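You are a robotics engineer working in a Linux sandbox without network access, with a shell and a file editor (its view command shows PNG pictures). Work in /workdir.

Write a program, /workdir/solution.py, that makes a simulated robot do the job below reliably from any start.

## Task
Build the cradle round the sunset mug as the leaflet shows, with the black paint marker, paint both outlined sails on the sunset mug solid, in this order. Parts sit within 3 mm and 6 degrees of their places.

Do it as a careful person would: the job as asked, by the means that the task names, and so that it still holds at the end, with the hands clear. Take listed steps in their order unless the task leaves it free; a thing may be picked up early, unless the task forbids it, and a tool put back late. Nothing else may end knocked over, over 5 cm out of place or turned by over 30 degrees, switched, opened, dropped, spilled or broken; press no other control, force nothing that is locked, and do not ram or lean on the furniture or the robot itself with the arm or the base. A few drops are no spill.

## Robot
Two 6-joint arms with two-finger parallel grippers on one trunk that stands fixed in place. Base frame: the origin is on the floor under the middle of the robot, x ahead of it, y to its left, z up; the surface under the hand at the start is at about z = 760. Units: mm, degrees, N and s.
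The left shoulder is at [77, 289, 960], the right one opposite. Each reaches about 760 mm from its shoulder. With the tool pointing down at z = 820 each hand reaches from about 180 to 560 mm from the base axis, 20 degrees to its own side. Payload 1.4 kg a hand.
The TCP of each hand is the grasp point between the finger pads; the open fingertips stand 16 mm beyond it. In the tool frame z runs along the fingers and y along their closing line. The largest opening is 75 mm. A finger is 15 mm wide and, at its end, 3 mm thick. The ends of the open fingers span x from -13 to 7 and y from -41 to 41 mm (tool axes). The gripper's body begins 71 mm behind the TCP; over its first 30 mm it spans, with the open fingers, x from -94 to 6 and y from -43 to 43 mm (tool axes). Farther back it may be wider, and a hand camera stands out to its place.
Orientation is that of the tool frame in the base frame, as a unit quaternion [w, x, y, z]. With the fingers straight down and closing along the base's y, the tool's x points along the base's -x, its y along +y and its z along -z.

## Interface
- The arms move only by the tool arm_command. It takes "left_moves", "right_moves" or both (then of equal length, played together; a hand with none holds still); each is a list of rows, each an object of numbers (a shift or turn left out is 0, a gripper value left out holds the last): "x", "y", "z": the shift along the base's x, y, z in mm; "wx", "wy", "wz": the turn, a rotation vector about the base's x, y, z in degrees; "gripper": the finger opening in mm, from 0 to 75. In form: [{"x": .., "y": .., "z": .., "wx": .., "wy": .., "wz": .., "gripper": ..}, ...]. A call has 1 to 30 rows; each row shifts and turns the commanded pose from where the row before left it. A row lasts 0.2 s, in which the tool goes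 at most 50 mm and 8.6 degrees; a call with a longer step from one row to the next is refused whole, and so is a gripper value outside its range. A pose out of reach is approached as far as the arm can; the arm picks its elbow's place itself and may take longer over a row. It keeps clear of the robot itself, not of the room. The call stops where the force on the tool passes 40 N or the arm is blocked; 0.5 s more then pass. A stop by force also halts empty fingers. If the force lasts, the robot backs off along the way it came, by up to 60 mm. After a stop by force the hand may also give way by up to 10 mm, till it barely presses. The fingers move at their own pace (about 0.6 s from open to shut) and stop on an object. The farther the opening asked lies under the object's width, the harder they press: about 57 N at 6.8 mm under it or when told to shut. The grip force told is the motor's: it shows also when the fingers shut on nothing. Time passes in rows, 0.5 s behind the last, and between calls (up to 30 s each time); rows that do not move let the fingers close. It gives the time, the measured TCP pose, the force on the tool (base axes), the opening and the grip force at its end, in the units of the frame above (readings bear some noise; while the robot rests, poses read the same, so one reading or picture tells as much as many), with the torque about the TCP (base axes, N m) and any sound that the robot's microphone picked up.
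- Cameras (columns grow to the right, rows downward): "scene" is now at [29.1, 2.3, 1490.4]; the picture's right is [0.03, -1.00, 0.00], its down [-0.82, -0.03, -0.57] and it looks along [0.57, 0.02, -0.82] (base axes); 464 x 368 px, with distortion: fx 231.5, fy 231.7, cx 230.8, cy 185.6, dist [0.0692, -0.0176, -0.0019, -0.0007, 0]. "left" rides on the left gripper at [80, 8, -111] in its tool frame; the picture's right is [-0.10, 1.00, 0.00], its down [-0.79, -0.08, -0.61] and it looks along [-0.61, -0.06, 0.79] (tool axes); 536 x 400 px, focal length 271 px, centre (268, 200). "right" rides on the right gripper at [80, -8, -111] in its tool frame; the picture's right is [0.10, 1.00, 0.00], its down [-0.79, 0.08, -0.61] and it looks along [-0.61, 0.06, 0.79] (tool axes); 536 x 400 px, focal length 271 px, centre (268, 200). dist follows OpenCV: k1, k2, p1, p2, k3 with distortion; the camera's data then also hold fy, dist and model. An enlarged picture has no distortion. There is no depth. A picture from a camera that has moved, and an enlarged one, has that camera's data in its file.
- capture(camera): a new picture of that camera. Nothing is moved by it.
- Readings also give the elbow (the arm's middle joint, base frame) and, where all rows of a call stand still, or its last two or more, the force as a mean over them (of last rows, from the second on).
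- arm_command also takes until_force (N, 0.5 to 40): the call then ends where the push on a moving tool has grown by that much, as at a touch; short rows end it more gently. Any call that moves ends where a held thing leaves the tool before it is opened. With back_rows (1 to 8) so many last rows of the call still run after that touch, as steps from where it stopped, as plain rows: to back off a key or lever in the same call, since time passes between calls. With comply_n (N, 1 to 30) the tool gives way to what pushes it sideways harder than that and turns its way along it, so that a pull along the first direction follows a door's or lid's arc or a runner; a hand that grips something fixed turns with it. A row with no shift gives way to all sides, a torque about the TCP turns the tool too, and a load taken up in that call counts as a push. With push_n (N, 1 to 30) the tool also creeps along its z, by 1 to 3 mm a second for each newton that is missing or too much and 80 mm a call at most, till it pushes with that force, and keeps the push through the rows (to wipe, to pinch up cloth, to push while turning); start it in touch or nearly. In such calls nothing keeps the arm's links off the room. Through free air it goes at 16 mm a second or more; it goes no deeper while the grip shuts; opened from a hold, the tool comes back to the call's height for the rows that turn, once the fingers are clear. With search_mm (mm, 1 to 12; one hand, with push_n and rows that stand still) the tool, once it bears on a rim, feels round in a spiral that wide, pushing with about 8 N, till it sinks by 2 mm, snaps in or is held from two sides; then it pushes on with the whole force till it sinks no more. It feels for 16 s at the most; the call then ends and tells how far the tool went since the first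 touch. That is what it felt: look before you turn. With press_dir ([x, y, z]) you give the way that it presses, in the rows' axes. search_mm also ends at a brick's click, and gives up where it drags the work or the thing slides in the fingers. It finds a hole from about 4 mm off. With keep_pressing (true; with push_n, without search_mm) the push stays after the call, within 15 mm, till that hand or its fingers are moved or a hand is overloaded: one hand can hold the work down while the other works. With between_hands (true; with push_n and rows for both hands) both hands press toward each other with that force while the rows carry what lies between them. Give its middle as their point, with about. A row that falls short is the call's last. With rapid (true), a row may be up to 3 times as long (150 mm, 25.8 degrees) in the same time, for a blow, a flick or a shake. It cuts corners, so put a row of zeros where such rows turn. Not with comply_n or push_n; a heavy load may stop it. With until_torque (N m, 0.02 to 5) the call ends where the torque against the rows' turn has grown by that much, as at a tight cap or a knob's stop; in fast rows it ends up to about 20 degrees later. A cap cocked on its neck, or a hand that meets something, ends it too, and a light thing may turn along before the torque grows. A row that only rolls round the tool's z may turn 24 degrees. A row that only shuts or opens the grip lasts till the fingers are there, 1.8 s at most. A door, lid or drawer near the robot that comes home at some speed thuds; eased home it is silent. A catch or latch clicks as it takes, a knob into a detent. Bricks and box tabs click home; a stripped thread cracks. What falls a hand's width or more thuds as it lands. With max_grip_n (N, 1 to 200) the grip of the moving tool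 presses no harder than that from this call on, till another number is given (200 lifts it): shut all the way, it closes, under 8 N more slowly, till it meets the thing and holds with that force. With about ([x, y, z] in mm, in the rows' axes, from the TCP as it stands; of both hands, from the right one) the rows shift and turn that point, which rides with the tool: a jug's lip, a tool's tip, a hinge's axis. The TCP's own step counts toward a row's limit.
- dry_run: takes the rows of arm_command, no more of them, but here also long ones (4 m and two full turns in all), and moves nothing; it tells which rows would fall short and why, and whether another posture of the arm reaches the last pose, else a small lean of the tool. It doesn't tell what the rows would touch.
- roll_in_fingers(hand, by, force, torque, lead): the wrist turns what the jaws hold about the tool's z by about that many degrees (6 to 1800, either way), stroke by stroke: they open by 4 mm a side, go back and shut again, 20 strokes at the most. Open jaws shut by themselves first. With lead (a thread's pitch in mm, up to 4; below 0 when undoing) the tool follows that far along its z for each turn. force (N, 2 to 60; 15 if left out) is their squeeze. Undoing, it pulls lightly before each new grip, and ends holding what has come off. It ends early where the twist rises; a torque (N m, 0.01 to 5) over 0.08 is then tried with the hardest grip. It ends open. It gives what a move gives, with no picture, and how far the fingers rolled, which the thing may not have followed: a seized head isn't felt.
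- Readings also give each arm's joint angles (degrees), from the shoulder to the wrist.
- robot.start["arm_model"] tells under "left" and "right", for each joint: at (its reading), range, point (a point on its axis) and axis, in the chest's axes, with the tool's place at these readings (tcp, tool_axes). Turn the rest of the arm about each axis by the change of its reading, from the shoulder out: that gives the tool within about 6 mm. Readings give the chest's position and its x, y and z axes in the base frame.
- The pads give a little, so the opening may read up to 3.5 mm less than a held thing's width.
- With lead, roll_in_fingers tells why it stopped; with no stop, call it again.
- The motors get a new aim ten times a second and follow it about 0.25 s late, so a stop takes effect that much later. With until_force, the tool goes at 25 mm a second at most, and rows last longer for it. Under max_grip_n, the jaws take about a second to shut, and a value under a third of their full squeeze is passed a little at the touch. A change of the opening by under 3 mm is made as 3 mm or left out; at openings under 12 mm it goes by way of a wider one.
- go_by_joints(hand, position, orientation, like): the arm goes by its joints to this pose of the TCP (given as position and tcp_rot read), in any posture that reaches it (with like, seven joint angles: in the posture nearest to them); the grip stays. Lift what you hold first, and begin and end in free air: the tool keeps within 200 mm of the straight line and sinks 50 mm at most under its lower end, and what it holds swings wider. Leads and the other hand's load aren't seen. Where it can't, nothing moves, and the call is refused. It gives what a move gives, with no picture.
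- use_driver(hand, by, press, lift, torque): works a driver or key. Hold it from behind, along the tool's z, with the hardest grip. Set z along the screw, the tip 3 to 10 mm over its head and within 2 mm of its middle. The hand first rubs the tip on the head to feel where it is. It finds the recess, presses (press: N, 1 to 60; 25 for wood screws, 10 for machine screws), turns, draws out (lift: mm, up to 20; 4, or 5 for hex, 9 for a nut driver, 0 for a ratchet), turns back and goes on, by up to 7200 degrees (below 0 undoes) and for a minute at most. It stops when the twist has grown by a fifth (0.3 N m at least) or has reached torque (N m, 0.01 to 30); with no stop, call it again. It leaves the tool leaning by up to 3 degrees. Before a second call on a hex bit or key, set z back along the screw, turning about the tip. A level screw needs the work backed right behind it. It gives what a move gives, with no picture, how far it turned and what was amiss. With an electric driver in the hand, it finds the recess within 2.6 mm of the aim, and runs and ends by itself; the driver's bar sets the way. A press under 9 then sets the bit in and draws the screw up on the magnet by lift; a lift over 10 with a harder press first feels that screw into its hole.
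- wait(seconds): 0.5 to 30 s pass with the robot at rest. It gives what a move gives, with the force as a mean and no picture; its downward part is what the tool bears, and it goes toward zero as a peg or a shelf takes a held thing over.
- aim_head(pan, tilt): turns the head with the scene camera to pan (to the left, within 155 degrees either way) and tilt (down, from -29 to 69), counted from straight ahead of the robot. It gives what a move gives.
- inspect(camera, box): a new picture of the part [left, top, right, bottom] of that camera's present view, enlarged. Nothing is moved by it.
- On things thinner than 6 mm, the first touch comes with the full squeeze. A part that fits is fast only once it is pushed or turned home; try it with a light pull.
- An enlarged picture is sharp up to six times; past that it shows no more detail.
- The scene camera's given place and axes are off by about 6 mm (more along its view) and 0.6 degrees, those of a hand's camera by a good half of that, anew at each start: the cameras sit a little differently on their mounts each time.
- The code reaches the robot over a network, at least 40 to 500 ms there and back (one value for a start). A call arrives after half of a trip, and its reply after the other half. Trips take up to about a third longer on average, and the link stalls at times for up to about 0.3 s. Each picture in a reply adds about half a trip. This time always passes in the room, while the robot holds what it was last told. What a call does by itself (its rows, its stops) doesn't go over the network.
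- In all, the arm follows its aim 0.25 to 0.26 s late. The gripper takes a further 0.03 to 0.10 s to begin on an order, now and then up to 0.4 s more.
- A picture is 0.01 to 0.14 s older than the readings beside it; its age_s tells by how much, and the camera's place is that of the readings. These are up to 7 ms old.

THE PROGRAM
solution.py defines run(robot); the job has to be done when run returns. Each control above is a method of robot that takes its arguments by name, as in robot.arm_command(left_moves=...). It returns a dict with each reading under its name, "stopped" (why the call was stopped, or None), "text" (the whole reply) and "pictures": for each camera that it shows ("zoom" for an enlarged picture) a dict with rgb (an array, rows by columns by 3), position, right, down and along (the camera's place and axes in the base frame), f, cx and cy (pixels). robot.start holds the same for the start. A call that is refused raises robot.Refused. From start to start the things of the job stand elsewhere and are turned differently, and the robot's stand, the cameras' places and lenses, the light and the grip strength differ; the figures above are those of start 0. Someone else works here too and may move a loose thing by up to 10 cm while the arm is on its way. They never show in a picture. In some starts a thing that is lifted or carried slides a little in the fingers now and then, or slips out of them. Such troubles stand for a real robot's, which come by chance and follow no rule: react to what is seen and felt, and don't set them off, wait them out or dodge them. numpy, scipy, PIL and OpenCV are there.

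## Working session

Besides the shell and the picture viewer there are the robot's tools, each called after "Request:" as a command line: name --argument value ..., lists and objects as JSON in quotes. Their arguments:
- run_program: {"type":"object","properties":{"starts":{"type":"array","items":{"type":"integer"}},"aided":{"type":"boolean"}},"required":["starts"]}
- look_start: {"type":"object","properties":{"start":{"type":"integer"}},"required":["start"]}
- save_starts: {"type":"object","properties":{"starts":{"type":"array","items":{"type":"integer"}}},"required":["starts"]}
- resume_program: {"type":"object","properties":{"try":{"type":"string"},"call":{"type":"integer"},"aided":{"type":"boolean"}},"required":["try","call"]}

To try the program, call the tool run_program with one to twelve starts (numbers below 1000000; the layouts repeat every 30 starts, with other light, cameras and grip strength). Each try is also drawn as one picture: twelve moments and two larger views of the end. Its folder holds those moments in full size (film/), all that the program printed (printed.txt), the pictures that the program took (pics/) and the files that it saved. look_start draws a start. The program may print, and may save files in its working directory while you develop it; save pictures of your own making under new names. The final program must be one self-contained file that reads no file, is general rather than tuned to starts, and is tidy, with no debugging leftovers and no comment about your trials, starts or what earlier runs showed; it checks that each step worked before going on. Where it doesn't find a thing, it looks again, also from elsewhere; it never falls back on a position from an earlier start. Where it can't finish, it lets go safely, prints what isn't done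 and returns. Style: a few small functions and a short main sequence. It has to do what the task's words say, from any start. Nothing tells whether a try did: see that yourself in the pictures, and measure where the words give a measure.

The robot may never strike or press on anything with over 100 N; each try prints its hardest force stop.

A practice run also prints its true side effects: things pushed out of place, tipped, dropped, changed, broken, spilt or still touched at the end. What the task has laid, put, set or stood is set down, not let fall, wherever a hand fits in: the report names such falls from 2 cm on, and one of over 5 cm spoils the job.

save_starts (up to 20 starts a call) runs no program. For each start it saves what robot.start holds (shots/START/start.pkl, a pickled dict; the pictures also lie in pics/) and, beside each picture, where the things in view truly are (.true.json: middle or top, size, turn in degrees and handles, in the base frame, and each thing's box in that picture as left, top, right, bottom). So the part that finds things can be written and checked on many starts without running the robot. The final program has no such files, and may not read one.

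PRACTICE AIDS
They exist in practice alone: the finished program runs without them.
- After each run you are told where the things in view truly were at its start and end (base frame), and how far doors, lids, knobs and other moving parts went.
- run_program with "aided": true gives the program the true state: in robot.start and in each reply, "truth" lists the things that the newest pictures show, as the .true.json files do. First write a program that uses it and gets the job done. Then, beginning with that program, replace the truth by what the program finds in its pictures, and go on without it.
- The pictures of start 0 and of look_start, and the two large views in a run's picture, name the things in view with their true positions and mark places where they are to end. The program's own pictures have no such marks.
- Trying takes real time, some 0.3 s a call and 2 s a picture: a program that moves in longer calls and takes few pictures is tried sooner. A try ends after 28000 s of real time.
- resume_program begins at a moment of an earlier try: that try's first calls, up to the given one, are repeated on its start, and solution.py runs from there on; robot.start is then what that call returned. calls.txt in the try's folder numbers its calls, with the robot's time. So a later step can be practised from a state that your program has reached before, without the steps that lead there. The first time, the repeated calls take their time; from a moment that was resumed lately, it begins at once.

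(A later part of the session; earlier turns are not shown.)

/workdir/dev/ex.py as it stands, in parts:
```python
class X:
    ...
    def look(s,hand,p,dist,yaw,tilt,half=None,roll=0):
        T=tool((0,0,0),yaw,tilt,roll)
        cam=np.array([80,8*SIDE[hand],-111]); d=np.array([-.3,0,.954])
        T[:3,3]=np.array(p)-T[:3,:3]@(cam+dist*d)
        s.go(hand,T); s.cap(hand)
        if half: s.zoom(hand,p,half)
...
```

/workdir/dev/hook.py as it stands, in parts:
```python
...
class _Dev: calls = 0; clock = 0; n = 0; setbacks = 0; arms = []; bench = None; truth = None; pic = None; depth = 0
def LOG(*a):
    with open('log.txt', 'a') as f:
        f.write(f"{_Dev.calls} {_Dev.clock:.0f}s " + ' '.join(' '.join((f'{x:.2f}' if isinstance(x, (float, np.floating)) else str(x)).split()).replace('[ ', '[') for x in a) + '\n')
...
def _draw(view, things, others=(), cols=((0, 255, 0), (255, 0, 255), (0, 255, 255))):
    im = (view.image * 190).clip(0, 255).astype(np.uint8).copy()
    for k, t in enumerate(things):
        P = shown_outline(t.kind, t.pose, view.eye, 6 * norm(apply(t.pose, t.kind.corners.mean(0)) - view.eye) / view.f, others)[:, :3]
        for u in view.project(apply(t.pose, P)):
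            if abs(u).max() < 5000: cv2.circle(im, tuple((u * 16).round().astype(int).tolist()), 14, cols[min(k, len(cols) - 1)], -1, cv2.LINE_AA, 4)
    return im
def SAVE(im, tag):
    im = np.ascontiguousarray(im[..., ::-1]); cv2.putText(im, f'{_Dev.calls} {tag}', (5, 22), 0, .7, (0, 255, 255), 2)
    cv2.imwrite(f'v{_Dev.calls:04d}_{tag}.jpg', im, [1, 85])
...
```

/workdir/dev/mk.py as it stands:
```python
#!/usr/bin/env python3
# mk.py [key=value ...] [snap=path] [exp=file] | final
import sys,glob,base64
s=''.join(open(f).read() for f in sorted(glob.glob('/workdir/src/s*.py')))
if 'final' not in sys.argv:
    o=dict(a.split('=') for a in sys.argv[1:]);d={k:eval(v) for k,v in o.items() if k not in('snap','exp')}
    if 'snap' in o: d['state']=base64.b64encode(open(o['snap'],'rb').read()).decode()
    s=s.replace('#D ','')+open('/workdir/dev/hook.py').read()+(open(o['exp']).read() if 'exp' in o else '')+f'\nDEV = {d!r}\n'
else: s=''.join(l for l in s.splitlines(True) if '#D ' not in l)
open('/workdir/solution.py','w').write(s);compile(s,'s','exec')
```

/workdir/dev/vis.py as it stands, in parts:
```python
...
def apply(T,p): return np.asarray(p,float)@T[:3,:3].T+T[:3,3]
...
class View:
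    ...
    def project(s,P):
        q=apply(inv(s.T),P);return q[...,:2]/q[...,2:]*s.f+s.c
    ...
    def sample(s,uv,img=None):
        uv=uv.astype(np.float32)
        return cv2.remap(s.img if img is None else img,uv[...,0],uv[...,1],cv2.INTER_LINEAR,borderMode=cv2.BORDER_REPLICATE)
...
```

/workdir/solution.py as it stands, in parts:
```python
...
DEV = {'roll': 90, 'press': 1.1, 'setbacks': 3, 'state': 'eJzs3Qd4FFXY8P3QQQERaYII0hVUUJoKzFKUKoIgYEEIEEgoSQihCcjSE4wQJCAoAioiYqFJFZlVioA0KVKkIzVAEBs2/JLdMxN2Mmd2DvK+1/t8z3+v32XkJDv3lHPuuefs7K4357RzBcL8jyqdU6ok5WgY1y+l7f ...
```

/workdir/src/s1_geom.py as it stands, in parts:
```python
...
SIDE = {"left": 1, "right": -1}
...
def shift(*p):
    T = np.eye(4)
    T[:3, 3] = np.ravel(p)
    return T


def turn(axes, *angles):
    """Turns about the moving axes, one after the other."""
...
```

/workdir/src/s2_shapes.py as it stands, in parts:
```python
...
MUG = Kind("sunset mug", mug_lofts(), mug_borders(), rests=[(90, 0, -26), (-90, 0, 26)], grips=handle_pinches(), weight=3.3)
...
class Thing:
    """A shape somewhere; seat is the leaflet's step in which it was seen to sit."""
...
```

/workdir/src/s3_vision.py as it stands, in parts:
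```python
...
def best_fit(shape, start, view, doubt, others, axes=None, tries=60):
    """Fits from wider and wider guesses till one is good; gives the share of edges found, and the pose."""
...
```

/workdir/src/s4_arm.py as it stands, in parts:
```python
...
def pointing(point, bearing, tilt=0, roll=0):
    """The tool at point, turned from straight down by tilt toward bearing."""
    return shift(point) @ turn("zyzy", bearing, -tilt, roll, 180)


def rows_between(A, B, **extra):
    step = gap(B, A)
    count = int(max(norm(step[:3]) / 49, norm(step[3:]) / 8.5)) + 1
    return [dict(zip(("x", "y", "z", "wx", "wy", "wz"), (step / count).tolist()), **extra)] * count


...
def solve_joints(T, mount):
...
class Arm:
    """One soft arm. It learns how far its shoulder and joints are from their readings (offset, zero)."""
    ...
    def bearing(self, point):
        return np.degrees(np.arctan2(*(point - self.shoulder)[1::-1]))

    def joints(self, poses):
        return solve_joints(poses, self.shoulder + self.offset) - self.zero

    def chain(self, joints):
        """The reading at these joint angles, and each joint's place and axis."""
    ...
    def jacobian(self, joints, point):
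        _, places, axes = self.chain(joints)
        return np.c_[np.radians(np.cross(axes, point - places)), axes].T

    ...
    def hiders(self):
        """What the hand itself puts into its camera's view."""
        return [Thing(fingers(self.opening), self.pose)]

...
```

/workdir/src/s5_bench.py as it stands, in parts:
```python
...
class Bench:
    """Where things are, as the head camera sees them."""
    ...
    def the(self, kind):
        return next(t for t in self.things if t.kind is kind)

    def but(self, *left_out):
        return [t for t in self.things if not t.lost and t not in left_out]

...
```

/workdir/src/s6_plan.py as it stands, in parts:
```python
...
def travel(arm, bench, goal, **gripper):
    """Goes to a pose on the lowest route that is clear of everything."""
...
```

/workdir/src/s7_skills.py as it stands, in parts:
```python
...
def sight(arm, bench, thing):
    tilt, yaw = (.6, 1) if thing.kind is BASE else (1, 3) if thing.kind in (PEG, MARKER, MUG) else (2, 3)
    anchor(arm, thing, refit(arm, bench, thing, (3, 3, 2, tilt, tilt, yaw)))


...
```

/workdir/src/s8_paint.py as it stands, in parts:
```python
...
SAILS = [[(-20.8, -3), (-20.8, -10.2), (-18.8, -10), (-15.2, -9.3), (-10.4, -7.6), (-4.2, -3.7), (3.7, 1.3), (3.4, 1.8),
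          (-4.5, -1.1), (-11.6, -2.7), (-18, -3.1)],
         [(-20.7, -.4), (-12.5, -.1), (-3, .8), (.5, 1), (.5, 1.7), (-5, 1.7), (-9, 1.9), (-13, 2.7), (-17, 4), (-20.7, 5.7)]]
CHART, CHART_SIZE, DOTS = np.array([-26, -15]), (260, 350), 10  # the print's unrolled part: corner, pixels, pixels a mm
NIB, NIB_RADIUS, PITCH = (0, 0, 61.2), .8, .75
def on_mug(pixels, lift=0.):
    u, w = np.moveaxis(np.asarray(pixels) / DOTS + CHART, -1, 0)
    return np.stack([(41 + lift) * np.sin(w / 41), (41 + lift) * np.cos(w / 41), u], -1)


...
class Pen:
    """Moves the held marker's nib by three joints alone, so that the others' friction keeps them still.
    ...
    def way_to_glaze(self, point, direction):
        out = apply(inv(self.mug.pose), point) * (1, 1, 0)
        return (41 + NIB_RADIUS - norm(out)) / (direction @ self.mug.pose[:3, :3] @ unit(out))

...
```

```bash
cd /workdir && mkdir -p pics && python3 -c "
import cv2
im=cv2.imread('runs/031_start7/film.png'); c=im[600:760,920:1080]
cv2.imwrite('pics/m.png',cv2.resize(c,None,fx=5,fy=5,interpolation=cv2.INTER_CUBIC))"; ls /tmp/*.pkl; cat runs/031_start7/printed.txt | tail -5; tail -30 runs/031_start7/log.txt | cut -c1-170
```

```text
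/tmp/M.pkl
/tmp/U.pkl
/tmp/bench0.pkl
/tmp/bench1.pkl
/tmp/bench2.pkl
/tmp/bench20.pkl
/tmp/bench23.pkl
/tmp/bench29.pkl
/tmp/bench3.pkl
/tmp/bench4.pkl
/tmp/bench5.pkl
/tmp/bench6.pkl
/tmp/bench7.pkl
/tmp/bench9.pkl
/tmp/cal0.pkl
/tmp/cal3.pkl
/tmp/cal9.pkl
/tmp/mugD.pkl
/tmp/sight_026_start0.pkl
/tmp/sight_026_start1.pkl
/tmp/sight_026_start3.pkl
/tmp/sight_026_start9.pkl
clock 2043.3 calls 1055
1029 2010s move True goal (np.float64(28.173086728514754), np.float64(328.7923902815781)) miss [0.9 4.6] drop 0.02 depth 8.92 cmd-q [5. -6.5 2.5 11.4 -6.2 8.3]
1031 2013s look 0.92 0.75 mug [0. -0.3 -0. ] nib [47.3 -0.1 31.4]
1031 2013s move True goal (np.float64(28.173086728514754), np.float64(328.7923902815781)) miss [0.7 4.7] drop 0.02 depth 8.74 cmd-q [10.1 -6.8 2.9 10.5 -1.4 8.9]
1033 2015s look 0.94 0.75 mug [-0.1 0.1 0. ] nib [47.4 -0.1 31.4]
1033 2015s move True goal (np.float64(28.173086728514754), np.float64(328.7923902815781)) miss [0.6 4.7] drop 0.02 depth 8.74 cmd-q [10.8 -6.6 2.6 11.3 -1.2 8.4]
1035 2018s look 0.91 0.74 mug [0.2 -0. 0.1] nib [47.4 -0.2 31.4]
1035 2018s move True goal (np.float64(28.173086728514754), np.float64(328.7923902815781)) miss [0.6 4.6] drop 0.02 depth 8.67 cmd-q [12.4 -6.9 2.8 10.7 -2.1 11.5]
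1037 2020s look 0.93 0.76 mug [0. -0. -0.] nib [47.4 -0.1 31.4]
1037 2020s move True goal (np.float64(28.173086728514754), np.float64(328.7923902815781)) miss [0.6 4.6] drop 0.02 depth 8.67 cmd-q [13.5 -6.9 2.8 11.2 -2.1 11.5]
1039 2022s look 0.93 0.74 mug [-0.3 0.1 0. ] nib [47.3 -0.1 31.5]
1039 2022s move True goal (np.float64(28.173086728514754), np.float64(328.7923902815781)) miss [-0.5 4.6] drop 0.02 depth 8.61 cmd-q [11.7 -6.6 3. 10.2 -0.5 11.6]
1039 2022s move True goal (np.float64(31.78749168883439), np.float64(328.7923902815781)) miss [3.2 4.6] drop 0.02 depth 8.61 cmd-q [11.7 -6.6 3. 10.2 -0.5 11.6]
1041 2025s look 0.92 0.73 mug [-0.1 0.5 0. ] nib [47.3 -0.1 31.4]
1041 2025s move True goal (np.float64(31.78749168883439), np.float64(328.7923902815781)) miss [0.6 4.7] drop 0.01 depth 8.72 cmd-q [11.6 -5.7 2.4 12.1 0.5 8.5]
1043 2027s look 0.94 0.74 mug [0.5 -0.1 -0.2] nib [47.3 -0.1 31.5]
1043 2027s move True goal (np.float64(31.78749168883439), np.float64(328.7923902815781)) miss [-1.4 4.9] drop 0.01 depth 8.81 cmd-q [10.9 -7.4 4. 9.5 -1.1 10.2]
1043 2027s move True goal (np.float64(30.179797177437337), np.float64(328.10554487999525)) miss [-3. 4.2] drop 0.01 depth 8.81 cmd-q [10.9 -7.4 4. 9.5 -1.1 10.2]
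1045 2030s look 0.93 0.74 mug [-0.1 -0.1 0.2] nib [47.3 -0.1 31.4]
1045 2030s move True goal (np.float64(30.179797177437337), np.float64(328.10554487999525)) miss [-0.1 4.4] drop 0.02 depth 9.03 cmd-q [5.9 -6.3 3.4 11.2 -3.7 8.5]
1045 2030s move True goal (np.float64(28.16623467447573), np.float64(328.10554487999525)) miss [-2.1 4.4] drop 0.02 depth 9.03 cmd-q [5.9 -6.3 3.4 11.2 -3.7 8.5]
1047 2032s look 0.93 0.75 mug [0.1 -0.3 -0.1] nib [47.3 -0.1 31.5]
1047 2032s move True goal (np.float64(28.16623467447573), np.float64(328.10554487999525)) miss [-0.3 4.4] drop 0.02 depth 8.98 cmd-q [5.6 -6.3 3.1 11.5 -3.7 8.5]
1047 2032s move True goal (np.float64(28.160460120569475), np.float64(327.41869947841235)) miss [-0.3 3.8] drop 0.02 depth 8.98 cmd-q [5.6 -6.3 3.1 11.5 -3.7 8.5]
1047 2032s move True goal (np.float64(28.868342695928305), np.float64(327.41869947841235)) miss [0.4 3.8] drop 0.02 depth 8.98 cmd-q [5.6 -6.3 3.1 11.5 -3.7 8.5]
1049 2035s look 0.92 0.75 mug [-0. -0. -0.] nib [47.3 -0.1 31.5]
1049 2035s move True goal (np.float64(28.868342695928305), np.float64(327.41869947841235)) miss [0.4 3.8] drop 0.02 depth 8.91 cmd-q [13.4 -6. 2.7 10.5 -4.6 11.5]
1051 2037s look 0.95 0.76 mug [-0. -0. 0.] nib [47.3 -0.1 31.5]
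1051 2037s move True goal (np.float64(28.868342695928305), np.float64(327.41869947841235)) miss [0.3 3.8] drop 0.02 depth 8.81 cmd-q [14. -6. 2.7 11.2 -4.6 11.5]
1053 2041s look 0.92 0.75 mug [0.2 0.4 0.4] nib [47.4 -0.1 31.4]
1055 2043s look 0.95 0.70 mug [0.6 -1. 0.2] nib [47.3 -0.1 31.5]
```

View /workdir/pics/m.png

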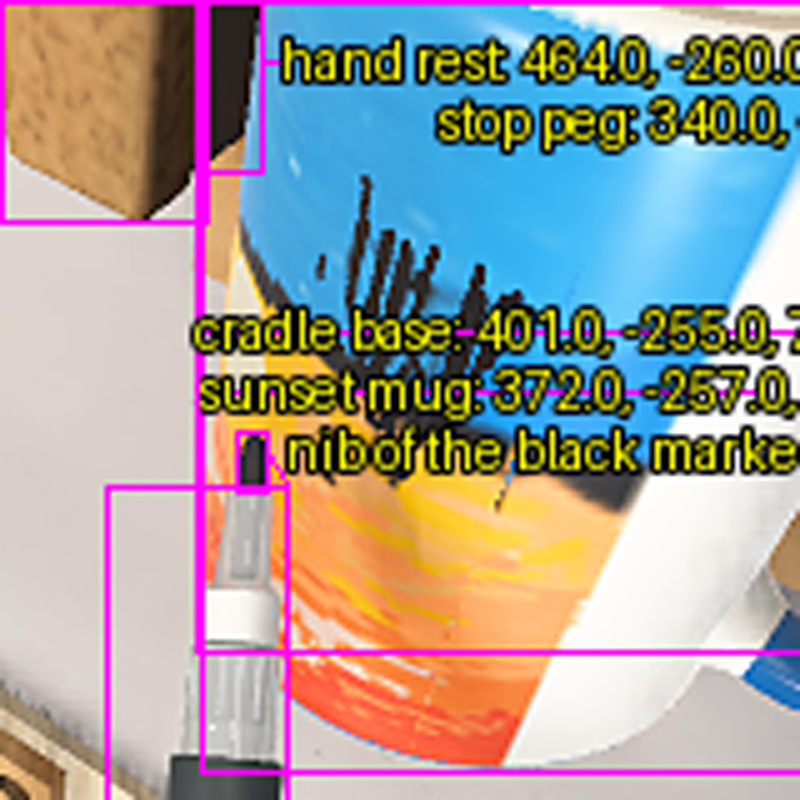

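```bash
cd /workdir/dev && cat load.py && cat > t40.py <<'E'
from load import *
import pickle
rec,lens=pickle.load(open('../runs/031_start7/rec.pkl','rb'))
np.set_printoptions(precision=2,suppress=True,linewidth=200)
for a,b in zip(rec[:75],rec[1:]):
    print(b['call'],int(b['down']),'dcmd',(b['command']-a['command'])[[0,2,3]],'dq',b['q']-a['q'],'e',(b['command']-b['q'])[[0,2,3]],'dat',b['at']-a['at'], 'res %.2f'%((b['at']-a['at'])[0]-np.radians((b['q']-a['q'])[0])*330))
E
python3 t40.py; python3 -c "import matplotlib; print(matplotlib.__version__)"
```

```text
import glob as _g
for _f in sorted(_g.glob('/workdir/src/s*.py'))+['/workdir/dev/viz.py']: exec(compile(open(_f).read(),_f,'exec'))
def loadpic(f):
    import json
    f=f.replace('.png','');p=json.load(open(f+'.json'));p['rgb']=cv2.imread(f+'.png')[...,::-1].copy();return p
740 0 dcmd [-1.3   1.65 -3.57] dq [-0.75 -0.17  1.58 -3.39 -0.2   0.48] e [ 0.08  0.75 -0.17] dat [-3.9   4.56] res 0.42
742 0 dcmd [-0.15  0.26 -0.78] dq [-0.08  0.09  0.27 -0.67  0.1  -0.17] e [ 0.01  0.74 -0.27] dat [0.14 1.18] res 0.62
744 0 dcmd [-0.18 -0.64  0.16] dq [-0.38  0.01 -0.02 -0.09  0.11  0.02] e [ 0.21  0.12 -0.02] dat [-2.    0.37] res 0.20
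746 0 dcmd [ 1.15 -0.16  0.02] dq [ 0.69  0.04 -0.15  0.07 -0.08 -0.1 ] e [ 0.67  0.1  -0.07] dat [1.59 0.79] res -2.40
748 0 dcmd [-1.12 -0.08  0.16] dq [-0.52 -0.14  0.12 -0.21 -0.07  0.13] e [ 0.07 -0.1   0.29] dat [-1.4   0.15] res 1.60
750 0 dcmd [ 1.11 -0.06 -0.2 ] dq [ 0.66  0.05 -0.07 -0.07  0.04  0.09] e [ 0.52 -0.09  0.16] dat [2.41 0.89] res -1.42
752 0 dcmd [-1.29 -0.1   0.2 ] dq [-0.81  0.09 -0.11  0.   -0.13  0.11] e [ 0.04 -0.08  0.36] dat [-3.47 -0.06] res 1.17
754 0 dcmd [ 1.29 -0.07 -0.04] dq [ 0.66 -0.03 -0.24  0.15  0.01 -0.09] e [0.67 0.09 0.16] dat [2.1  1.01] res -1.70
756 0 dcmd [-1.06  0.6   0.15] dq [-0.42 -0.    0.06 -0.05  0.06 -0.06] e [0.02 0.63 0.36] dat [-0.16  0.01] res 2.25
759 1 dcmd [0.   0.   1.87] dq [-0.28  0.06  0.03  1.09 -0.04 -0.02] e [0.3  0.6  1.13] dat [ 1.4  -2.42] res 3.00
761 0 dcmd [ 1.    0.   -3.32] dq [ 0.68 -0.04 -0.   -1.73 -0.01 -0.08] e [ 0.62  0.6  -0.45] dat [2.34 7.08] res -1.58
763 0 dcmd [-2.37 -0.65  0.93] dq [-2.01  0.04 -0.08 -0.   -0.1  -0.02] e [0.25 0.03 0.48] dat [-10.26   0.61] res 1.30
765 0 dcmd [ 1.29 -0.29  0.32] dq [ 0.81  0.02 -0.11  0.18 -0.18  0.05] e [ 0.73 -0.15  0.62] dat [2.67 0.06] res -1.99
767 0 dcmd [-1.14 -0.32  0.22] dq [-0.4   0.02 -0.59  0.5  -0.03 -0.05] e [-0.01  0.12  0.35] dat [-0.44  1.41] res 1.86
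769 0 dcmd [-0.08  0.    0.13] dq [-0.2  -0.    0.07 -0.07 -0.02  0.24] e [0.11 0.05 0.54] dat [-1.36 -0.55] res -0.23
771 0 dcmd [ 1.15  0.   -0.15] dq [ 0.45 -0.01  0.01  0.07  0.28 -0.19] e [0.8  0.04 0.33] dat [ 1.68 -0.04] res -0.93
773 0 dcmd [-1.13  0.    0.07] dq [-0.48 -0.03 -0.05  0.03 -0.03 -0.04] e [0.15 0.09 0.36] dat [-1.05  0.11] res 1.69
775 0 dcmd [ 0.   -0.26  0.98] dq [-0.16 -0.08 -0.43  1.18 -0.07 -0.05] e [0.31 0.26 0.16] dat [-1.22 -2.15] res -0.32
777 0 dcmd [1.24 0.71 0.01] dq [ 1.14  0.19 -0.06  0.1  -0.02  0.13] e [0.41 1.03 0.07] dat [ 5.14 -0.39] res -1.41
779 0 dcmd [-1.59  0.    0.06] dq [-1.31  0.    0.23 -0.18  0.12 -0.06] e [0.12 0.8  0.31] dat [-5.68 -0.74] res 1.85
781 0 dcmd [ 1.33 -0.54 -0.06] dq [ 0.76 -0.06  0.02  0.01 -0.08  0.14] e [0.69 0.25 0.23] dat [ 2.85 -0.04] res -1.55
783 0 dcmd [-1.13 -0.11  0.08] dq [-0.59  0.01 -0.05  0.1  -0.04 -0.1 ] e [0.16 0.19 0.22] dat [-2.03  0.08] res 1.39
785 0 dcmd [ 1.2  -0.11  0.12] dq [ 0.63 -0.05  0.11 -0.05  0.11 -0.2 ] e [ 0.72 -0.02  0.39] dat [ 2.24 -0.15] res -1.41
787 0 dcmd [-1.16 -0.07 -0.13] dq [-0.59  0.02 -0.34  0.16 -0.1   0.1 ] e [0.15 0.24 0.1 ] dat [-1.74  1.35] res 1.67
789 0 dcmd [1.11 0.   0.14] dq [ 0.73 -0.02  0.03 -0.08  0.05 -0.02] e [0.54 0.21 0.33] dat [ 2.18 -0.13] res -2.00
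791 0 dcmd [-1.24  0.   -0.08] dq [-1.    0.02 -0.01 -0.04 -0.11 -0.07] e [0.3  0.22 0.29] dat [-4.27 -0.02] res 1.47
794 1 dcmd [0.   0.   3.12] dq [-0.24 -0.03 -0.03  2.48  0.22  0.18] e [0.54 0.25 0.92] dat [ -0.64 -10.07] res 0.73
796 1 dcmd [1.62 0.   0.2 ] dq [ 1.05  0.12 -0.28  0.53  0.12 -0.36] e [1.1  0.53 0.59] dat [ 5.26 -0.15] res -0.81
798 1 dcmd [0.06 0.   0.53] dq [ 0.07 -0.08  0.08 -0.03  0.   -0.01] e [1.08 0.45 1.14] dat [ 0.47 -0.23] res 0.04
800 1 dcmd [ 0.59  0.   -0.02] dq [ 0.57  0.01  0.02  0.07 -0.12 -0.16] e [1.11 0.43 1.06] dat [2.78 0.11] res -0.52
802 1 dcmd [0.13 0.   0.06] dq [ 0.24 -0.03 -0.01 -0.02 -0.08  0.06] e [0.99 0.44 1.13] dat [1.32 0.08] res -0.08
804 1 dcmd [-2.03  0.   -0.05] dq [-1.44  0.05 -0.03  0.05  0.35 -0.16] e [0.4  0.47 1.04] dat [-5.45 -0.3 ] res 2.81
806 1 dcmd [-0.12  0.    0.08] dq [ 0.    0.01  0.02 -0.03  0.    0.  ] e [0.28 0.46 1.14] dat [-0.07 -0.08] res -0.07
808 1 dcmd [-0.1   0.   -0.03] dq [-0.18 -0.13  0.06  0.03 -0.07  0.08] e [0.36 0.4  1.08] dat [-1.02  0.03] res -0.01
810 1 dcmd [1.06 0.   0.03] dq [ 0.52  0.1  -0.02  0.   -0.13 -0.04] e [0.9  0.42 1.11] dat [ 0.59 -0.03] res -2.41
812 1 dcmd [1.23 0.   0.03] dq [ 1.11  0.02 -0.1   0.11 -0.19 -0.06] e [1.02 0.52 1.03] dat [5.56 0.14] res -0.86
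814 1 dcmd [ 0.3  -0.06  0.22] dq [ 0.07 -0.08  0.1  -0.05  0.16  0.02] e [1.25 0.36 1.31] dat [ 0.86 -0.08] res 0.48
816 1 dcmd [ 0.16  0.   -0.19] dq [ 0.29 -0.01  0.05 -0.12 -0.11  0.11] e [1.12 0.31 1.24] dat [1.56 0.14] res -0.12
818 1 dcmd [ 0.   -0.07  0.04] dq [0. 0. 0. 0. 0. 0.] e [1.12 0.24 1.28] dat [-0.01  0.03] res -0.01
820 1 dcmd [ 0.   -0.08  0.02] dq [0. 0. 0. 0. 0. 0.] e [1.12 0.16 1.3 ] dat [0.   0.04] res 0.00
822 1 dcmd [ 0.   -0.09  0.02] dq [ 0.07  0.06 -0.15  0.23 -0.02  0.03] e [1.05 0.21 1.09] dat [ 0.4  -0.21] res 0.01
824 1 dcmd [ 0.18 -0.21  0.51] dq [-0.   -0.05 -0.04  0.21  0.12 -0.17] e [1.24 0.04 1.39] dat [ 0.12 -0.77] res 0.15
826 1 dcmd [ 0.17  0.   -0.27] dq [ 0.16  0.06 -0.41  0.69 -0.01  0.17] e [1.24 0.45 0.43] dat [ 0.93 -0.8 ] res -0.01
828 1 dcmd [-2.62  0.    0.63] dq [-1.69 -0.07 -0.02  0.28  0.05  0.09] e [0.31 0.47 0.78] dat [-7.72 -1.41] res 2.04
830 1 dcmd [-0.32  0.    0.33] dq [-0.45  0.03 -0.03  0.03  0.02 -0.02] e [0.44 0.5  1.08] dat [-2.66 -0.24] res -0.07
832 1 dcmd [1.12 0.   0.04] dq [ 0.59 -0.03  0.06  0.01  0.03 -0.02] e [0.98 0.44 1.11] dat [ 1.75 -0.07] res -1.64
834 1 dcmd [1.65 0.   0.04] dq [ 1.45  0.16 -0.18  0.21 -0.22 -0.28] e [1.18 0.62 0.94] dat [7.29 0.04] res -1.04
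836 1 dcmd [0.42 0.   0.18] dq [ 0.58 -0.19  0.14 -0.16 -0.05  0.35] e [1.02 0.49 1.28] dat [ 3.79 -0.01] res 0.42
838 1 dcmd [-3.05  0.   -0.24] dq [-2.49  0.09 -0.08  0.13  0.38 -0.1 ] e [0.46 0.57 0.91] dat [-11.42  -0.35] res 2.93
840 1 dcmd [-0.12  0.    0.2 ] dq [0. 0. 0. 0. 0. 0.] e [0.35 0.57 1.11] dat [0.05 0.01] res 0.05
842 1 dcmd [-0.12  0.   -0.  ] dq [-0.28 -0.09  0.06 -0.01 -0.02  0.07] e [0.5  0.51 1.12] dat [-1.99 -0.  ] res -0.39
844 1 dcmd [ 1.21  0.   -0.  ] dq [ 0.58  0.1  -0.14  0.24  0.04 -0.4 ] e [1.13 0.65 0.87] dat [1.79 0.08] res -1.56
846 1 dcmd [2.14 0.   0.29] dq [ 2.    0.01  0.01 -0.02 -0.45  0.09] e [1.27 0.64 1.18] dat [ 9.41 -0.14] res -2.09
848 1 dcmd [ 0.55  0.   -0.05] dq [ 0.77 -0.03  0.07 -0.03 -0.02 -0.01] e [1.05 0.58 1.16] dat [4.84 0.12] res 0.42
850 1 dcmd [ 0.   -0.06  0.11] dq [0. 0. 0. 0. 0. 0.] e [1.05 0.51 1.27] dat [0.02 0.03] res 0.02
852 1 dcmd [ 0.   -0.07  0.01] dq [0. 0. 0. 0. 0. 0.] e [1.05 0.44 1.29] dat [0.   0.01] res 0.00
854 1 dcmd [-1.06 -0.07  0.  ] dq [-0.6   0.02 -0.07  0.08  0.4   0.01] e [0.59 0.44 1.21] dat [-0.15 -0.05] res 3.32
856 1 dcmd [ 0.   -0.06  0.05] dq [0. 0. 0. 0. 0. 0.] e [0.59 0.38 1.26] dat [-0.    0.05] res -0.00
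858 1 dcmd [ 0.   -0.07  0.02] dq [ 0.07 -0.03  0.04 -0.04  0.   -0.02] e [0.52 0.28 1.32] dat [ 0.07 -0.07] res -0.34
860 1 dcmd [ 0.   -0.06 -0.07] dq [-0.05 -0.   -0.04  0.06 -0.01  0.04] e [0.57 0.26 1.2 ] dat [-0.14  0.03] res 0.12
862 1 dcmd [ 0.   -0.06  0.07] dq [0. 0. 0. 0. 0. 0.] e [0.57 0.2  1.26] dat [ 0.03 -0.01] res 0.03
864 1 dcmd [ 0.   -0.06 -0.  ] dq [0. 0. 0. 0. 0. 0.] e [0.57 0.14 1.26] dat [0.1  0.02] res 0.10
866 1 dcmd [ 0.   -0.06  0.01] dq [-0.07 -0.02 -0.14  0.36  0.05 -0.11] e [0.64 0.21 0.91] dat [ 0.03 -0.72] res 0.44
868 1 dcmd [-2.51  0.    0.12] dq [-2.01 -0.01 -0.08  0.18 -0.08  0.2 ] e [0.14 0.29 0.85] dat [-12.01  -0.96] res -0.43
870 1 dcmd [-0.47  0.    0.25] dq [-0.67  0.09 -0.13  0.25  0.1  -0.02] e [0.34 0.42 0.85] dat [-3.84 -0.28] res 0.04
872 1 dcmd [1.18 0.   0.27] dq [ 0.56 -0.09  0.04 -0.06 -0.19  0.12] e [0.96 0.38 1.18] dat [ 0.79 -0.1 ] res -2.44
874 1 dcmd [ 2.74  0.   -0.01] dq [ 2.66  0.03  0.04 -0.04 -0.21 -0.07] e [1.04 0.34 1.22] dat [14.76  0.11] res -0.53
876 1 dcmd [ 0.22  0.   -0.1 ] dq [-0.04  0.06 -0.1   0.13  0.1  -0.03] e [1.3  0.44 0.99] dat [0.07 0.08] res 0.28
878 1 dcmd [0.21 0.   0.13] dq [ 0.24 -0.02 -0.02  0.03  0.05  0.06] e [1.27 0.46 1.09] dat [ 1.39 -0.03] res 0.04
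880 1 dcmd [0.16 0.   0.03] dq [ 0.68 -0.1   0.13 -0.13 -0.37  0.03] e [0.75 0.33 1.25] dat [3.15 0.06] res -0.78
882 1 dcmd [-4.25  0.   -0.25] dq [-3.79  0.04 -0.11  0.21  0.63 -0.15] e [0.29 0.44 0.79] dat [-18.08  -0.71] res 3.75
884 1 dcmd [-0.18  0.    0.32] dq [-0.19 -0.    0.04 -0.04  0.02  0.15] e [0.3  0.4  1.15] dat [-1.45 -0.07] res -0.36
886 1 dcmd [2.63 0.   0.  ] dq [ 1.85  0.08 -0.11  0.08 -0.4   0.04] e [1.08 0.51 1.07] dat [ 7.22 -0.  ] res -3.44
888 1 dcmd [0.4  0.   0.05] dq [ 0.1  -0.11  0.14 -0.12  0.06 -0.03] e [1.38 0.38 1.24] dat [ 0.93 -0.03] res 0.36
890 1 dcmd [ 0.24  0.   -0.12] dq [ 0.31  0.09 -0.07  0.06 -0.06  0.01] e [1.31 0.45 1.06] dat [1.71 0.13] res -0.07Traceback (most recent call last):
  File "<string>", line 1, in <module>
    import matplotlib; print(matplotlib.__version__)
    ^^^^^^^^^^^^^^^^^
ModuleNotFoundError: No module named 'matplotlib'
```

```bash
cd /workdir/dev && cat > t40.py <<'E'
from load import *
import pickle
rec,lens=pickle.load(open('../runs/031_start7/rec.pkl','rb'))
np.set_printoptions(precision=2,suppress=True,linewidth=200)
# side lag after each move, by size of the move
out={}
for a,b in zip(rec,rec[1:]):
    d=(b['at']-a['at'])[0]; lag=np.radians(b['command'][0])*330-b['at'][0]
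    if abs(d)>.5 and a['down']==b['down']:
        out.setdefault((b['down'],np.sign(d),'big' if abs(d)>4 else 'mid' if abs(d)>1.6 else 'small'),[]).append(round(lag,1))
for k in sorted(out): print(k,np.array(out[k]))
print('radial: call, cmd3, cmd2-q2, at1')
last=None
for r in rec:
    if r['down']:
        if last is None or abs(r['at'][1]-last)>.25: print(r['call'],'%.2f %.2f %.2f  u=%.1f'%(r['command'][2],(r['command']-r['q'])[1],r['at'][1],r['at'][0]),end=' | '); last=r['at'][1]
print(rec[30]['q'])
E
python3 t40.py
python3 -c "
import pickle,cv2,numpy as np
M=pickle.load(open('/tmp/M.pkl','rb'));print(type(M),getattr(M,'shape',None),M.max())
cv2.imwrite('/workdir/pics/m.png',cv2.resize((M/M.max()*255).astype(np.uint8)[...,::-1],None,fx=2,fy=2))"
```

```text
(False, np.float64(-1.0), 'big') [-8.5 -9.7 -8.3 -7. ]
(False, np.float64(-1.0), 'mid') [-6.4 -6.5 -6.5 -9.4 -9.7 -8.8 -7.7 -9.2]
(False, np.float64(-1.0), 'small') [-6.5 -9.  -9.5 -8.3 -8.7 -8.  -8.3]
(False, np.float64(1.0), 'big') [ -6.3  -3.6 -22. ]
(False, np.float64(1.0), 'mid') [-2.5 -1.1 -3.7 -4.  -4.9 -4.7 -5.4 -4.2 -3.3 -4.2 -3.9]
(False, np.float64(1.0), 'small') [-1.5 -3.5]
(True, np.float64(-1.0), 'big') [ -9.9  -9.6  -9.3 -10.9 -10.4  -8.4  -9.2  -8.7  -9.5  -9.7 -10.9]
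(True, np.float64(-1.0), 'mid') [ -8.8  -8.8  -9.8  -8.6 -10.2 -10.   -8.7  -9.1]
(True, np.float64(-1.0), 'small') [-10.1 -10.  -10.2  -8.9  -9.2  -8.9]
(True, np.float64(1.0), 'big') [-3.6 -3.  -1.8 -0.7 -2.4 -2.8 -2.  -2.1 -4.  -3.7 -5.3 -2.8 -1.7]
(True, np.float64(1.0), 'mid') [-3.1 -4.1 -3.2 -3.6 -4.  -1.  -4.1 -4.1 -3.2 -3.  -1.5 -2.9]
(True, np.float64(1.0), 'small') [-3.7 -4.6 -2.2 -2.8 -2.2 -3.8 -1.7 -0.7 -4.2 -4.7 -3.9 -3.7 -4.6 -1.5 -2.2]
radial: call, cmd3, cmd2-q2, at1
759 138.06 -1.01 345.77  u=34.1 | 794 136.42 -1.01 342.20  u=24.5 | 798 136.42 -1.04 341.82  u=30.3 | 824 135.91 -0.98 340.93  u=36.9 | 826 135.91 -1.04 340.13  u=37.8 | 828 135.91 -0.97 338.72  u=30.1 | 832 135.91 -0.97 338.42  u=29.2 | 838 135.91 -1.02 338.09  u=28.9 | 866 135.33 -0.98 337.45  u=42.9 | 868 135.33 -0.96 336.49  u=30.9 | 870 135.33 -1.05 336.21  u=27.1 | 882 135.33 -0.96 335.62  u=29.2 | 898 134.89 -0.87 335.25  u=47.6 | 900 134.83 -0.91 334.43  u=47.8 | 902 134.83 -0.81 333.53  u=41.2 | 912 134.83 -0.89 333.23  u=45.2 | 930 134.44 -0.88 332.74  u=49.4 | 936 134.35 -0.86 331.42  u=50.9 | 940 134.35 -0.87 330.58  u=52.5 | 942 134.35 -0.86 330.04  u=51.0 | 979 134.91 -0.81 334.19  u=30.9 | 981 134.74 -0.78 333.20  u=26.2 | 989 134.57 -0.76 333.53  u=37.7 | 1001 134.05 -0.73 330.55  u=48.8 | 1003 134.05 -0.65 328.34  u=25.9 | 1007 134.05 -0.71 327.08  u=48.8 | 1009 134.05 -0.64 326.19  u=40.2 | 1011 134.05 -0.65 325.74  u=38.8 | 1013 134.05 -0.66 325.45  u=28.8 | 1017 134.05 -0.66 325.08  u=27.9 | 1019 134.05 -0.60 324.81  u=34.6 | 1027 134.05 -0.63 324.48  u=30.1 | 1031 134.05 -0.68 324.21  u=27.5 | 1045 134.05 -0.63 323.78  u=30.2 | [  4.09 -13.45 135.99  27.95  25.16 -92.75]
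<class 'numpy.ndarray'> (384, 576, 3) 1.0446155
```

View /workdir/pics/m.png

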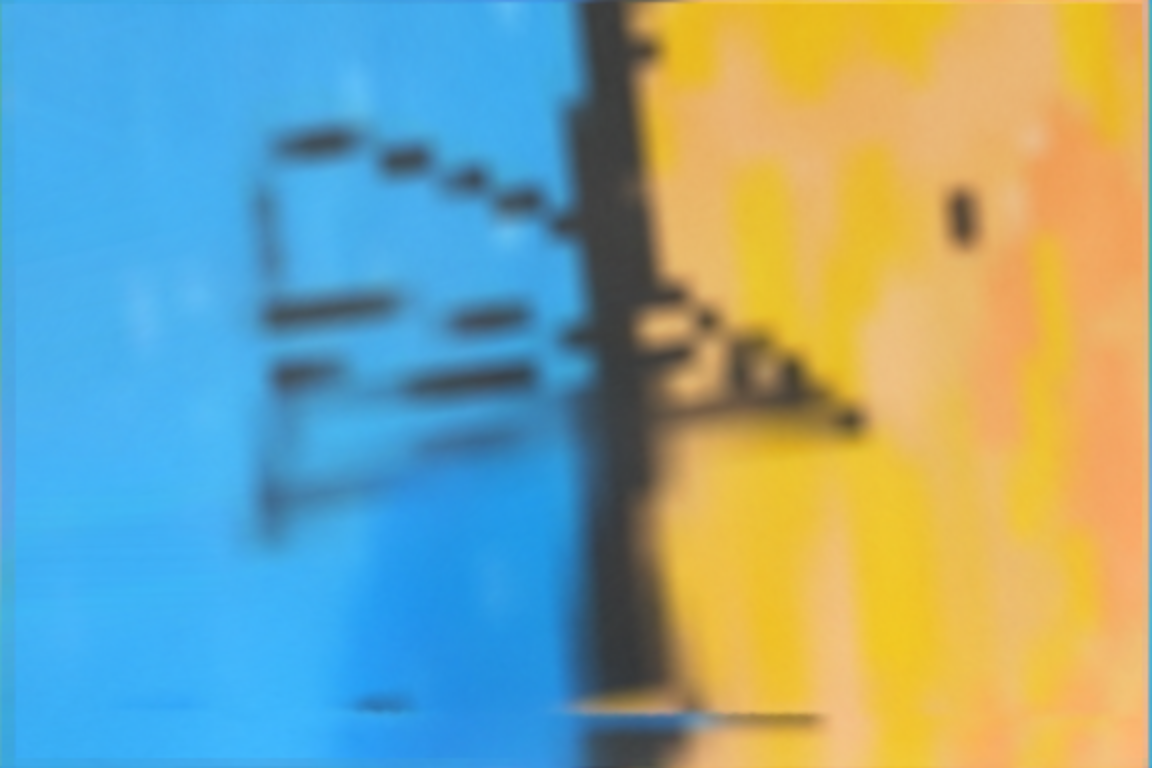

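```bash
cd /workdir/dev
cat > x_pen.py <<'E'
_Dev.rec = []
def stance(arm, mug, height, lean, roll):
    point = apply(mug.pose, on_mug((140, 90), height))
    nib = apply(arm.held.pose, NIB)
    aside = turn("y", -np.degrees(np.arctan2(nib[0] + 44, nib[2] + 166.3))) @ shift(-nib)
    return pointing(point, arm.bearing(point), lean, roll) @ aside
def experiment(robot):
    arms, bench = [Arm(robot, side) for side in SIDE], Bench(robot)
    arm = arms[1]; mug = bench.the(MUG)
    arm.offset = arm.calibrated_offset
    tops = []
    p = apply(mug.pose, on_mug((170, 130)))
    for tilt, roll, off in ((-10, 90, (25, -20, -70)), (0, 0, (25, -20, -70))):
        travel(arm, bench, pointing(p, arm.bearing(p), tilt, roll) @ shift(off))
        sight(arm, bench, mug)
        v = arm.look(mug.corners, 4); s, T = best_fit(MUG, mug.pose, v, (1, 1, 1, .3, .3, .3), bench.but(mug) + arm.hiders())
        z = arm.look(apply(mug.pose, on_mug([(0, 0), (350, 0), (0, 260), (350, 260)])), 2)
        tops.append((v.image, v.pose, v.f, v.centre, T, z.image, z.pose, z.f, z.centre))
    pickle.dump(tops, open('tops.pkl', 'wb'))
    Pen.stance = lambda s, h: stance(arm, mug, h, DEV['lean'], DEV['roll'])
    LOG('q', arm.joints(stance(arm, mug, 7, DEV['lean'], DEV['roll'])))
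    def send(pen, change, per=.45):
        rows = []; change = np.array(change, float); count = int(abs(change).max() / per) + 1
        for _ in range(count):
            pen.command += change / count
            last, arm.aim = arm.aim, arm.chain(pen.command)[0]
            rows += rows_between(last, arm.aim)
        arm.send(rows + [{"x": 0}])
    def step(tag, j, d, per=.45):
        c = np.zeros(6); c[j] = d
        if pen.down:
            a = pen.moves; J = arm.jacobian(arm.joints(arm.pose), pen.nib)[:3]
            c[3] = .3 * (edown + DEV['press'] - err()) + (pen.way_to_glaze(pen.nib + J[:, j] * d, J[:, 3]) if j == 2 else 0)
        send(pen, c, per); pen.look(); _Dev.rec[-1]['tag'] = tag
    err = lambda: (pen.command - solve_joints(arm.reading, arm.shoulder))[3]
    try:
        pen = Pen(arm, bench)
        SAVE(_draw(pen.view, [Thing(MUG, pen.seen)]), 'stance')
        es = []
        step('up', 3, -1)
        for k in range(20):
            step('lower', 3, .4); es.append(err()); LOG('e', es[-1])
            if k > 3 and es[-1] > np.median(es[2:]) + .6: break
        edown = np.median(es[2:-2]); pen.down = True; step('land', 3, 0)
        for j, d, n in ((0, .1, 20), (4, .15, 20), (2, .2, 14)):
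            for way in (1, -1):
                for k in range(n): step(f'small{j}', j, way * d)
            SAVE(_draw(pen.view, [Thing(MUG, pen.seen)]), 'test')
        for j, d, per in ((0, 2.4, .45), (0, 2.4, .2), (4, 3.6, .7), (4, 3.6, .3)):
            step('half', j, -d / 2)
            for k in range(8): step(f'big{j}_{per}', j, d * (-1) ** k, per)
            step('half', j, d / 2); step('row', 2, -1)
        pen.down = False; step('up', 3, -3)
        SAVE(_draw(pen.view, [Thing(MUG, pen.seen)]), 'end')
    finally: pickle.dump((_Dev.rec, arm.lens), open('rec.pkl', 'wb'))
E
sed -n '728,735p' ../runs/031_start7/calls.txt; python3 mk.py snap=../runs/031_start7/snap0731m.pkl exp=x_pen.py roll=105 lean=49 press=.4 setbacks=3
```

```text
728 1603.9 s arm_command
729 1605.3 s arm_command
730 1608.1 s arm_command
731 1608.4 s inspect
732 1615.0 s arm_command
733 1616.7 s arm_command
734 1616.9 s inspect
735 1619.0 s inspect
```

Request:
resume_program --try "031_start7" --call 731

```text
start 7: the program ran to its end; ended at 2006 s after 342 calls; force stops 0; side effects: none; picture: runs/032_start7/film.png
truly, at the start (base frame, mm): vee block middle [476.0, 230.0, 792.0], turned -87.0 degrees; vee block middle [528.0, 233.0, 792.0], turned -87.0 degrees; stop peg middle [506.0, 154.0, 802.0], turned -87.0 degrees; stop peg middle [508.0, 110.0, 802.0], turned -87.0 degrees; stop peg middle [511.0, 66.0, 802.0], turned -87.0 degrees; hand rest middle [426.0, 386.0, 799.0], turned -92.0 degrees; cork pad middle [509.0, 418.0, 773.0], turned -95.0 degrees; sunset mug middle [640.0, -15.0, 792.0], turned -83.0 degrees; black paint marker middle [476.0, -72.0, 766.0], turned 151.0 degrees; small ware board middle [503.0, 213.0, 770.0], turned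 -87.0 degrees; wheel head middle [665.0, 300.0, 816.0], turned to -0.0 degrees (shut 0.0, open 360.0)
truly, at the end (base frame, mm): vee block middle [390.0, -225.0, 795.0], turned -174.0 degrees; vee block middle [396.0, -285.0, 795.0], turned 6.0 degrees; stop peg middle [400.0, -313.0, 805.0], turned -165.0 degrees; stop peg middle [388.0, -199.0, 805.0], turned 22.0 degrees; stop peg middle [340.0, -293.0, 805.0], turned -103.0 degrees; hand rest middle [464.0, -260.0, 806.0], turned -174.0 degrees; cork pad middle [464.0, -260.0, 842.0], turned 6.0 degrees; sunset mug middle [372.0, -258.0, 844.0], turned 6.0 degrees; black paint marker middle [342.0, -232.0, 917.0], turned -8.0 degrees; nib of the black marker middle [389.0, -264.0, 887.0], slid to -0.0 (shut 0.0, open 3.0); cradle base middle [401.0, -255.0, 771.0], turned 6.0 degrees; cap of the black marker middle [544.0, -385.0, 766.0], turned -57.0 degrees; test tile middle [530.0, -540.0, 763.0], turned -82.0 degrees; cap of the grey marker middle [720.0, -357.0, 770.0], turned -50.0 degrees; red paint marker middle [660.0, -495.0, 766.0], turned 14.0 degrees; cap of the peach marker middle [743.0, -383.0, 770.0], turned -50.0 degrees
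truly, parts that move: wheel head turns from 0 (shut) to 360 (open) degrees: -0 at the start, -0 to -0 on the way, -0 at the end; hair dryer switch slides from 0 (shut) to 16 (open) mm: -0 at the start, -0 to -0 on the way, -0 at the end; nib of the black marker slides from 0 (shut) to 3 (open) mm: -0 at the start, -0 to -0 on the way, -0 at the end
clock 2005.8 calls 1073
```

```bash
cd /workdir/dev && ls ../runs/032_start7 | head -40 && grep -v ' look ' ../runs/032_start7/log.txt | cut -c1-150 | head -40 && cat > t40.py <<'E'
from load import *
import pickle,sys
rec,lens=pickle.load(open(f'../runs/{sys.argv[1]}/rec.pkl','rb'))
np.set_printoptions(precision=2,suppress=True,linewidth=200)
from itertools import groupby
pairs=list(zip(rec,rec[1:]))
for tag,g in groupby(pairs,key=lambda p:p[1].get('tag')):
    g=list(g)
    print(tag,len(g),'at',g[0][0]['at'],'depth %.1f..%.1f'%(g[0][1]['depth'],g[-1][1]['depth']))
    print('  side',' '.join('%.1f'%(b['at']-a['at'])[0] for a,b in g))
    print('  rad ',' '.join('%.1f'%(b['at']-a['at'])[1] for a,b in g))
    if tag in('lower','small2'): print('  e4  ',' '.join('%.1f'%(b['command']-b['q'])[3] for a,b in g))
E
python3 t40.py 032_start7
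```

```text
calls.txt
film
film.png
log.txt
pics
printed.txt
rec.pkl
solution.py
tops.pkl
v0733_mug.jpg
v0738_mug.jpg
v0745_mug.jpg
v0746_marker.jpg
v0749_stance.jpg
v0847_test.jpg
v0927_test.jpg
v0983_test.jpg
v1073_end.jpg
733 1614s refit mug 0.83 750 [-3. -0.7 0.2 -0.2 0.1 -0.1]
738 1626s refit mug 0.82 484 [1.4 1.3 -0.8 0.2 0.1 0.3]
740 1626s q [4.5 -24.2 154.3 10.7 25. -109.4]
745 1641s refit mug 0.80 637 [1.3 1. 0.8 -0.5 -0.2 -0.4]
746 1641s refit marker 0.87 115 [-0.2 -0.3 0.4 -0.1 -0. -0.2]
753 1650s e 0.66
755 1652s e 0.88
757 1653s e 1.30
759 1655s e 0.97
761 1657s e 1.38
763 1659s e 1.89
765 1661s e 2.06
up 1 at [ 36.79 339.71] depth 0.0..0.0
  side -0.1
  rad  0.9
lower 7 at [ 36.65 340.6 ] depth 0.0..0.0
  side 0.1 -0.1 -0.0 0.0 -0.0 -0.1 0.0
  rad  0.1 -0.9 -0.0 -1.9 -0.1 -0.0 0.0
  e4   0.7 0.9 1.3 1.0 1.4 1.9 2.1
land 1 at [ 36.56 337.8 ] depth 6.3..6.3
  side 3.8
  rad  2.7
small0 40 at [ 40.35 340.47] depth 6.3..6.2
  side 0.1 0.0 0.5 -0.0 1.3 0.2 0.0 0.8 0.2 0.0 0.0 1.1 1.3 0.1 -0.0 0.6 1.3 0.0 1.2 -0.1 0.1 -0.0 0.1 0.2 0.1 -0.1 -0.2 0.0 0.1 -1.2 0.1 -1.3 0.1 -1.8 -0.0 -0.0 -0.0 -1.0 0.0 -0.2
  rad  -0.0 0.0 0.1 -0.1 -0.3 -0.1 0.1 0.0 0.0 0.0 0.0 -0.0 -0.1 -0.0 -0.0 0.0 0.1 0.0 -0.1 -0.1 0.1 0.0 0.0 0.0 -0.1 0.0 -0.1 0.0 0.0 -0.0 0.0 -0.2 -0.1 0.1 0.0 -0.0 -0.0 -0.1 -0.0 -0.0
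small4 40 at [ 43.88 339.69] depth 6.1..6.2
  side 0.0 -0.0 -0.0 -0.0 0.0 -0.0 0.0 0.0 0.0 -0.0 0.0 1.7 -0.1 0.1 1.5 -0.1 -0.0 0.1 0.0 3.1 -0.3 0.1 -0.0 -0.0 -0.1 -0.0 0.1 -0.1 0.0 -0.7 -0.1 -2.2 -0.2 -0.1 0.0 -1.1 0.0 -0.0 -0.6 -0.1
  rad  -0.0 0.0 0.0 0.1 -0.0 -0.1 -0.0 0.0 -0.0 -0.0 0.0 -0.1 -0.1 0.0 0.1 -0.3 0.1 -0.1 0.0 0.2 -0.3 0.1 -0.0 0.0 -0.1 0.1 0.0 -0.1 0.1 -0.2 -0.0 0.2 0.0 0.0 0.0 -0.0 -0.0 -0.0 0.0 0.0
small2 28 at [ 44.63 339.31] depth 6.4..6.1
  side -1.6 0.1 -0.1 -0.1 -0.0 -0.0 -0.1 -0.0 -0.1 -0.0 -0.0 -0.1 0.0 0.1 0.1 -0.1 0.0 0.1 -0.1 -0.0 0.2 0.0 -0.2 -0.2 0.2 -0.3 0.0 -0.1
  rad  0.0 0.1 0.3 -0.0 0.5 -0.1 0.1 0.3 0.2 0.3 0.5 0.2 0.0 0.1 0.3 0.0 0.0 -0.0 0.1 -0.0 -0.3 0.0 -0.4 -0.1 0.0 -0.3 -0.4 -0.0
  e4   1.4 1.1 1.1 0.9 1.4 1.1 0.9 1.3 1.1 1.6 1.5 1.6 1.2 1.1 2.2 2.5 2.7 2.8 2.8 2.8 2.6 2.7 2.6 2.4 2.7 2.3 2.2 2.5
half 1 at [ 42.12 340.68] depth 6.1..6.1
  side -2.9
  rad  -0.5
big0_0.45 8 at [ 39.25 340.22] depth 6.0..6.3
  side 7.2 -11.4 10.2 -10.5 8.7 -6.6 8.6 -9.6
  rad  0.2 -0.3 0.5 -0.4 0.2 -0.2 -0.0 -0.2
half 1 at [ 35.83 340.  ] depth 5.9..5.9
  side 1.9
  rad  -0.2
row 1 at [ 37.71 339.84] depth 6.2..6.2
  side 0.3
  rad  -1.4
half 1 at [ 38.02 338.49] depth 6.1..6.1
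  side -1.2
  rad  -0.3
big0_0.2 8 at [ 36.85 338.18] depth 6.0..6.3
  side 8.4 -6.9 6.4 -9.2 8.2 -5.4 6.2 -7.3
  rad  -0.1 -0.1 -0.3 0.4 -0.2 -0.1 0.1 -0.1
half 1 at [ 37.33 337.71] depth 5.9..5.9
  side 1.0
  rad  -0.1
row 1 at [ 38.34 337.64] depth 6.1..6.1
  side 0.1
  rad  -1.7
half 1 at [ 38.49 335.93] depth 6.2..6.2
  side -1.9
  rad  -0.4
big4_0.7 8 at [ 36.61 335.51] depth 6.3..6.1
  side 7.9 -6.7 8.2 -8.4 8.6 -9.0 7.7 -5.8
  rad  0.1 -0.4 -0.2 -0.2 0.2 0.0 0.1 -0.1
half 1 at [ 39.2  335.06] depth 6.0..6.0
  side -0.0
  rad  0.1
row 1 at [ 39.2  335.11] depth 6.4..6.4
  side 0.7
  rad  -1.9
half 1 at [ 39.9  333.26] depth 6.5..6.5
  side -3.1
  rad  -0.2
big4_0.3 8 at [ 36.83 333.05] depth 6.6..6.3
  side 8.0 -5.1 5.5 -6.6 8.1 -8.4 6.3 -5.7
  rad  -0.2 -0.2 -0.6 -0.2 0.1 -0.1 -0.4 -0.3
half 1 at [ 38.84 331.12] depth 6.0..6.0
  side -0.1
  rad  -0.2
row 1 at [ 38.75 330.92] depth 6.1..6.1
  side 0.3
  rad  -2.4
up 1 at [ 39.09 328.54] depth 6.1..6.1
  side 1.8
  rad  0.3
```

```bash
cd /workdir/dev && cat > t41.py <<'E'
from load import *
import pickle
tops=pickle.load(open('../runs/032_start7/tops.pkl','rb'))
ims=[]
for im,pose,f,c,T,zim,zpose,zf,zc in tops:
    v=View(zim,zpose,zf,zc)
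    px=np.dstack(np.meshgrid(np.arange(0,350,1/2.),np.arange(0,260,1/2.)))
    U=(sample(v.image,v.project(apply(T,on_mug(px))))*190).clip(0,255).astype(np.uint8)
    V=U.copy()
    for s in SAILS: cv2.polylines(V,[np.int32((s-CHART)*DOTS*2)],True,(255,0,255),1)
    ims.append(np.hstack([U,V]))
    print(apply(inv(T),v.eye))
cv2.imwrite('../pics/m.png',np.vstack(ims)[...,::-1])
E
python3 t41.py
```

```text
[ -76.4   213.71 -115.62]
[109.72 220.11 -41.62]
```

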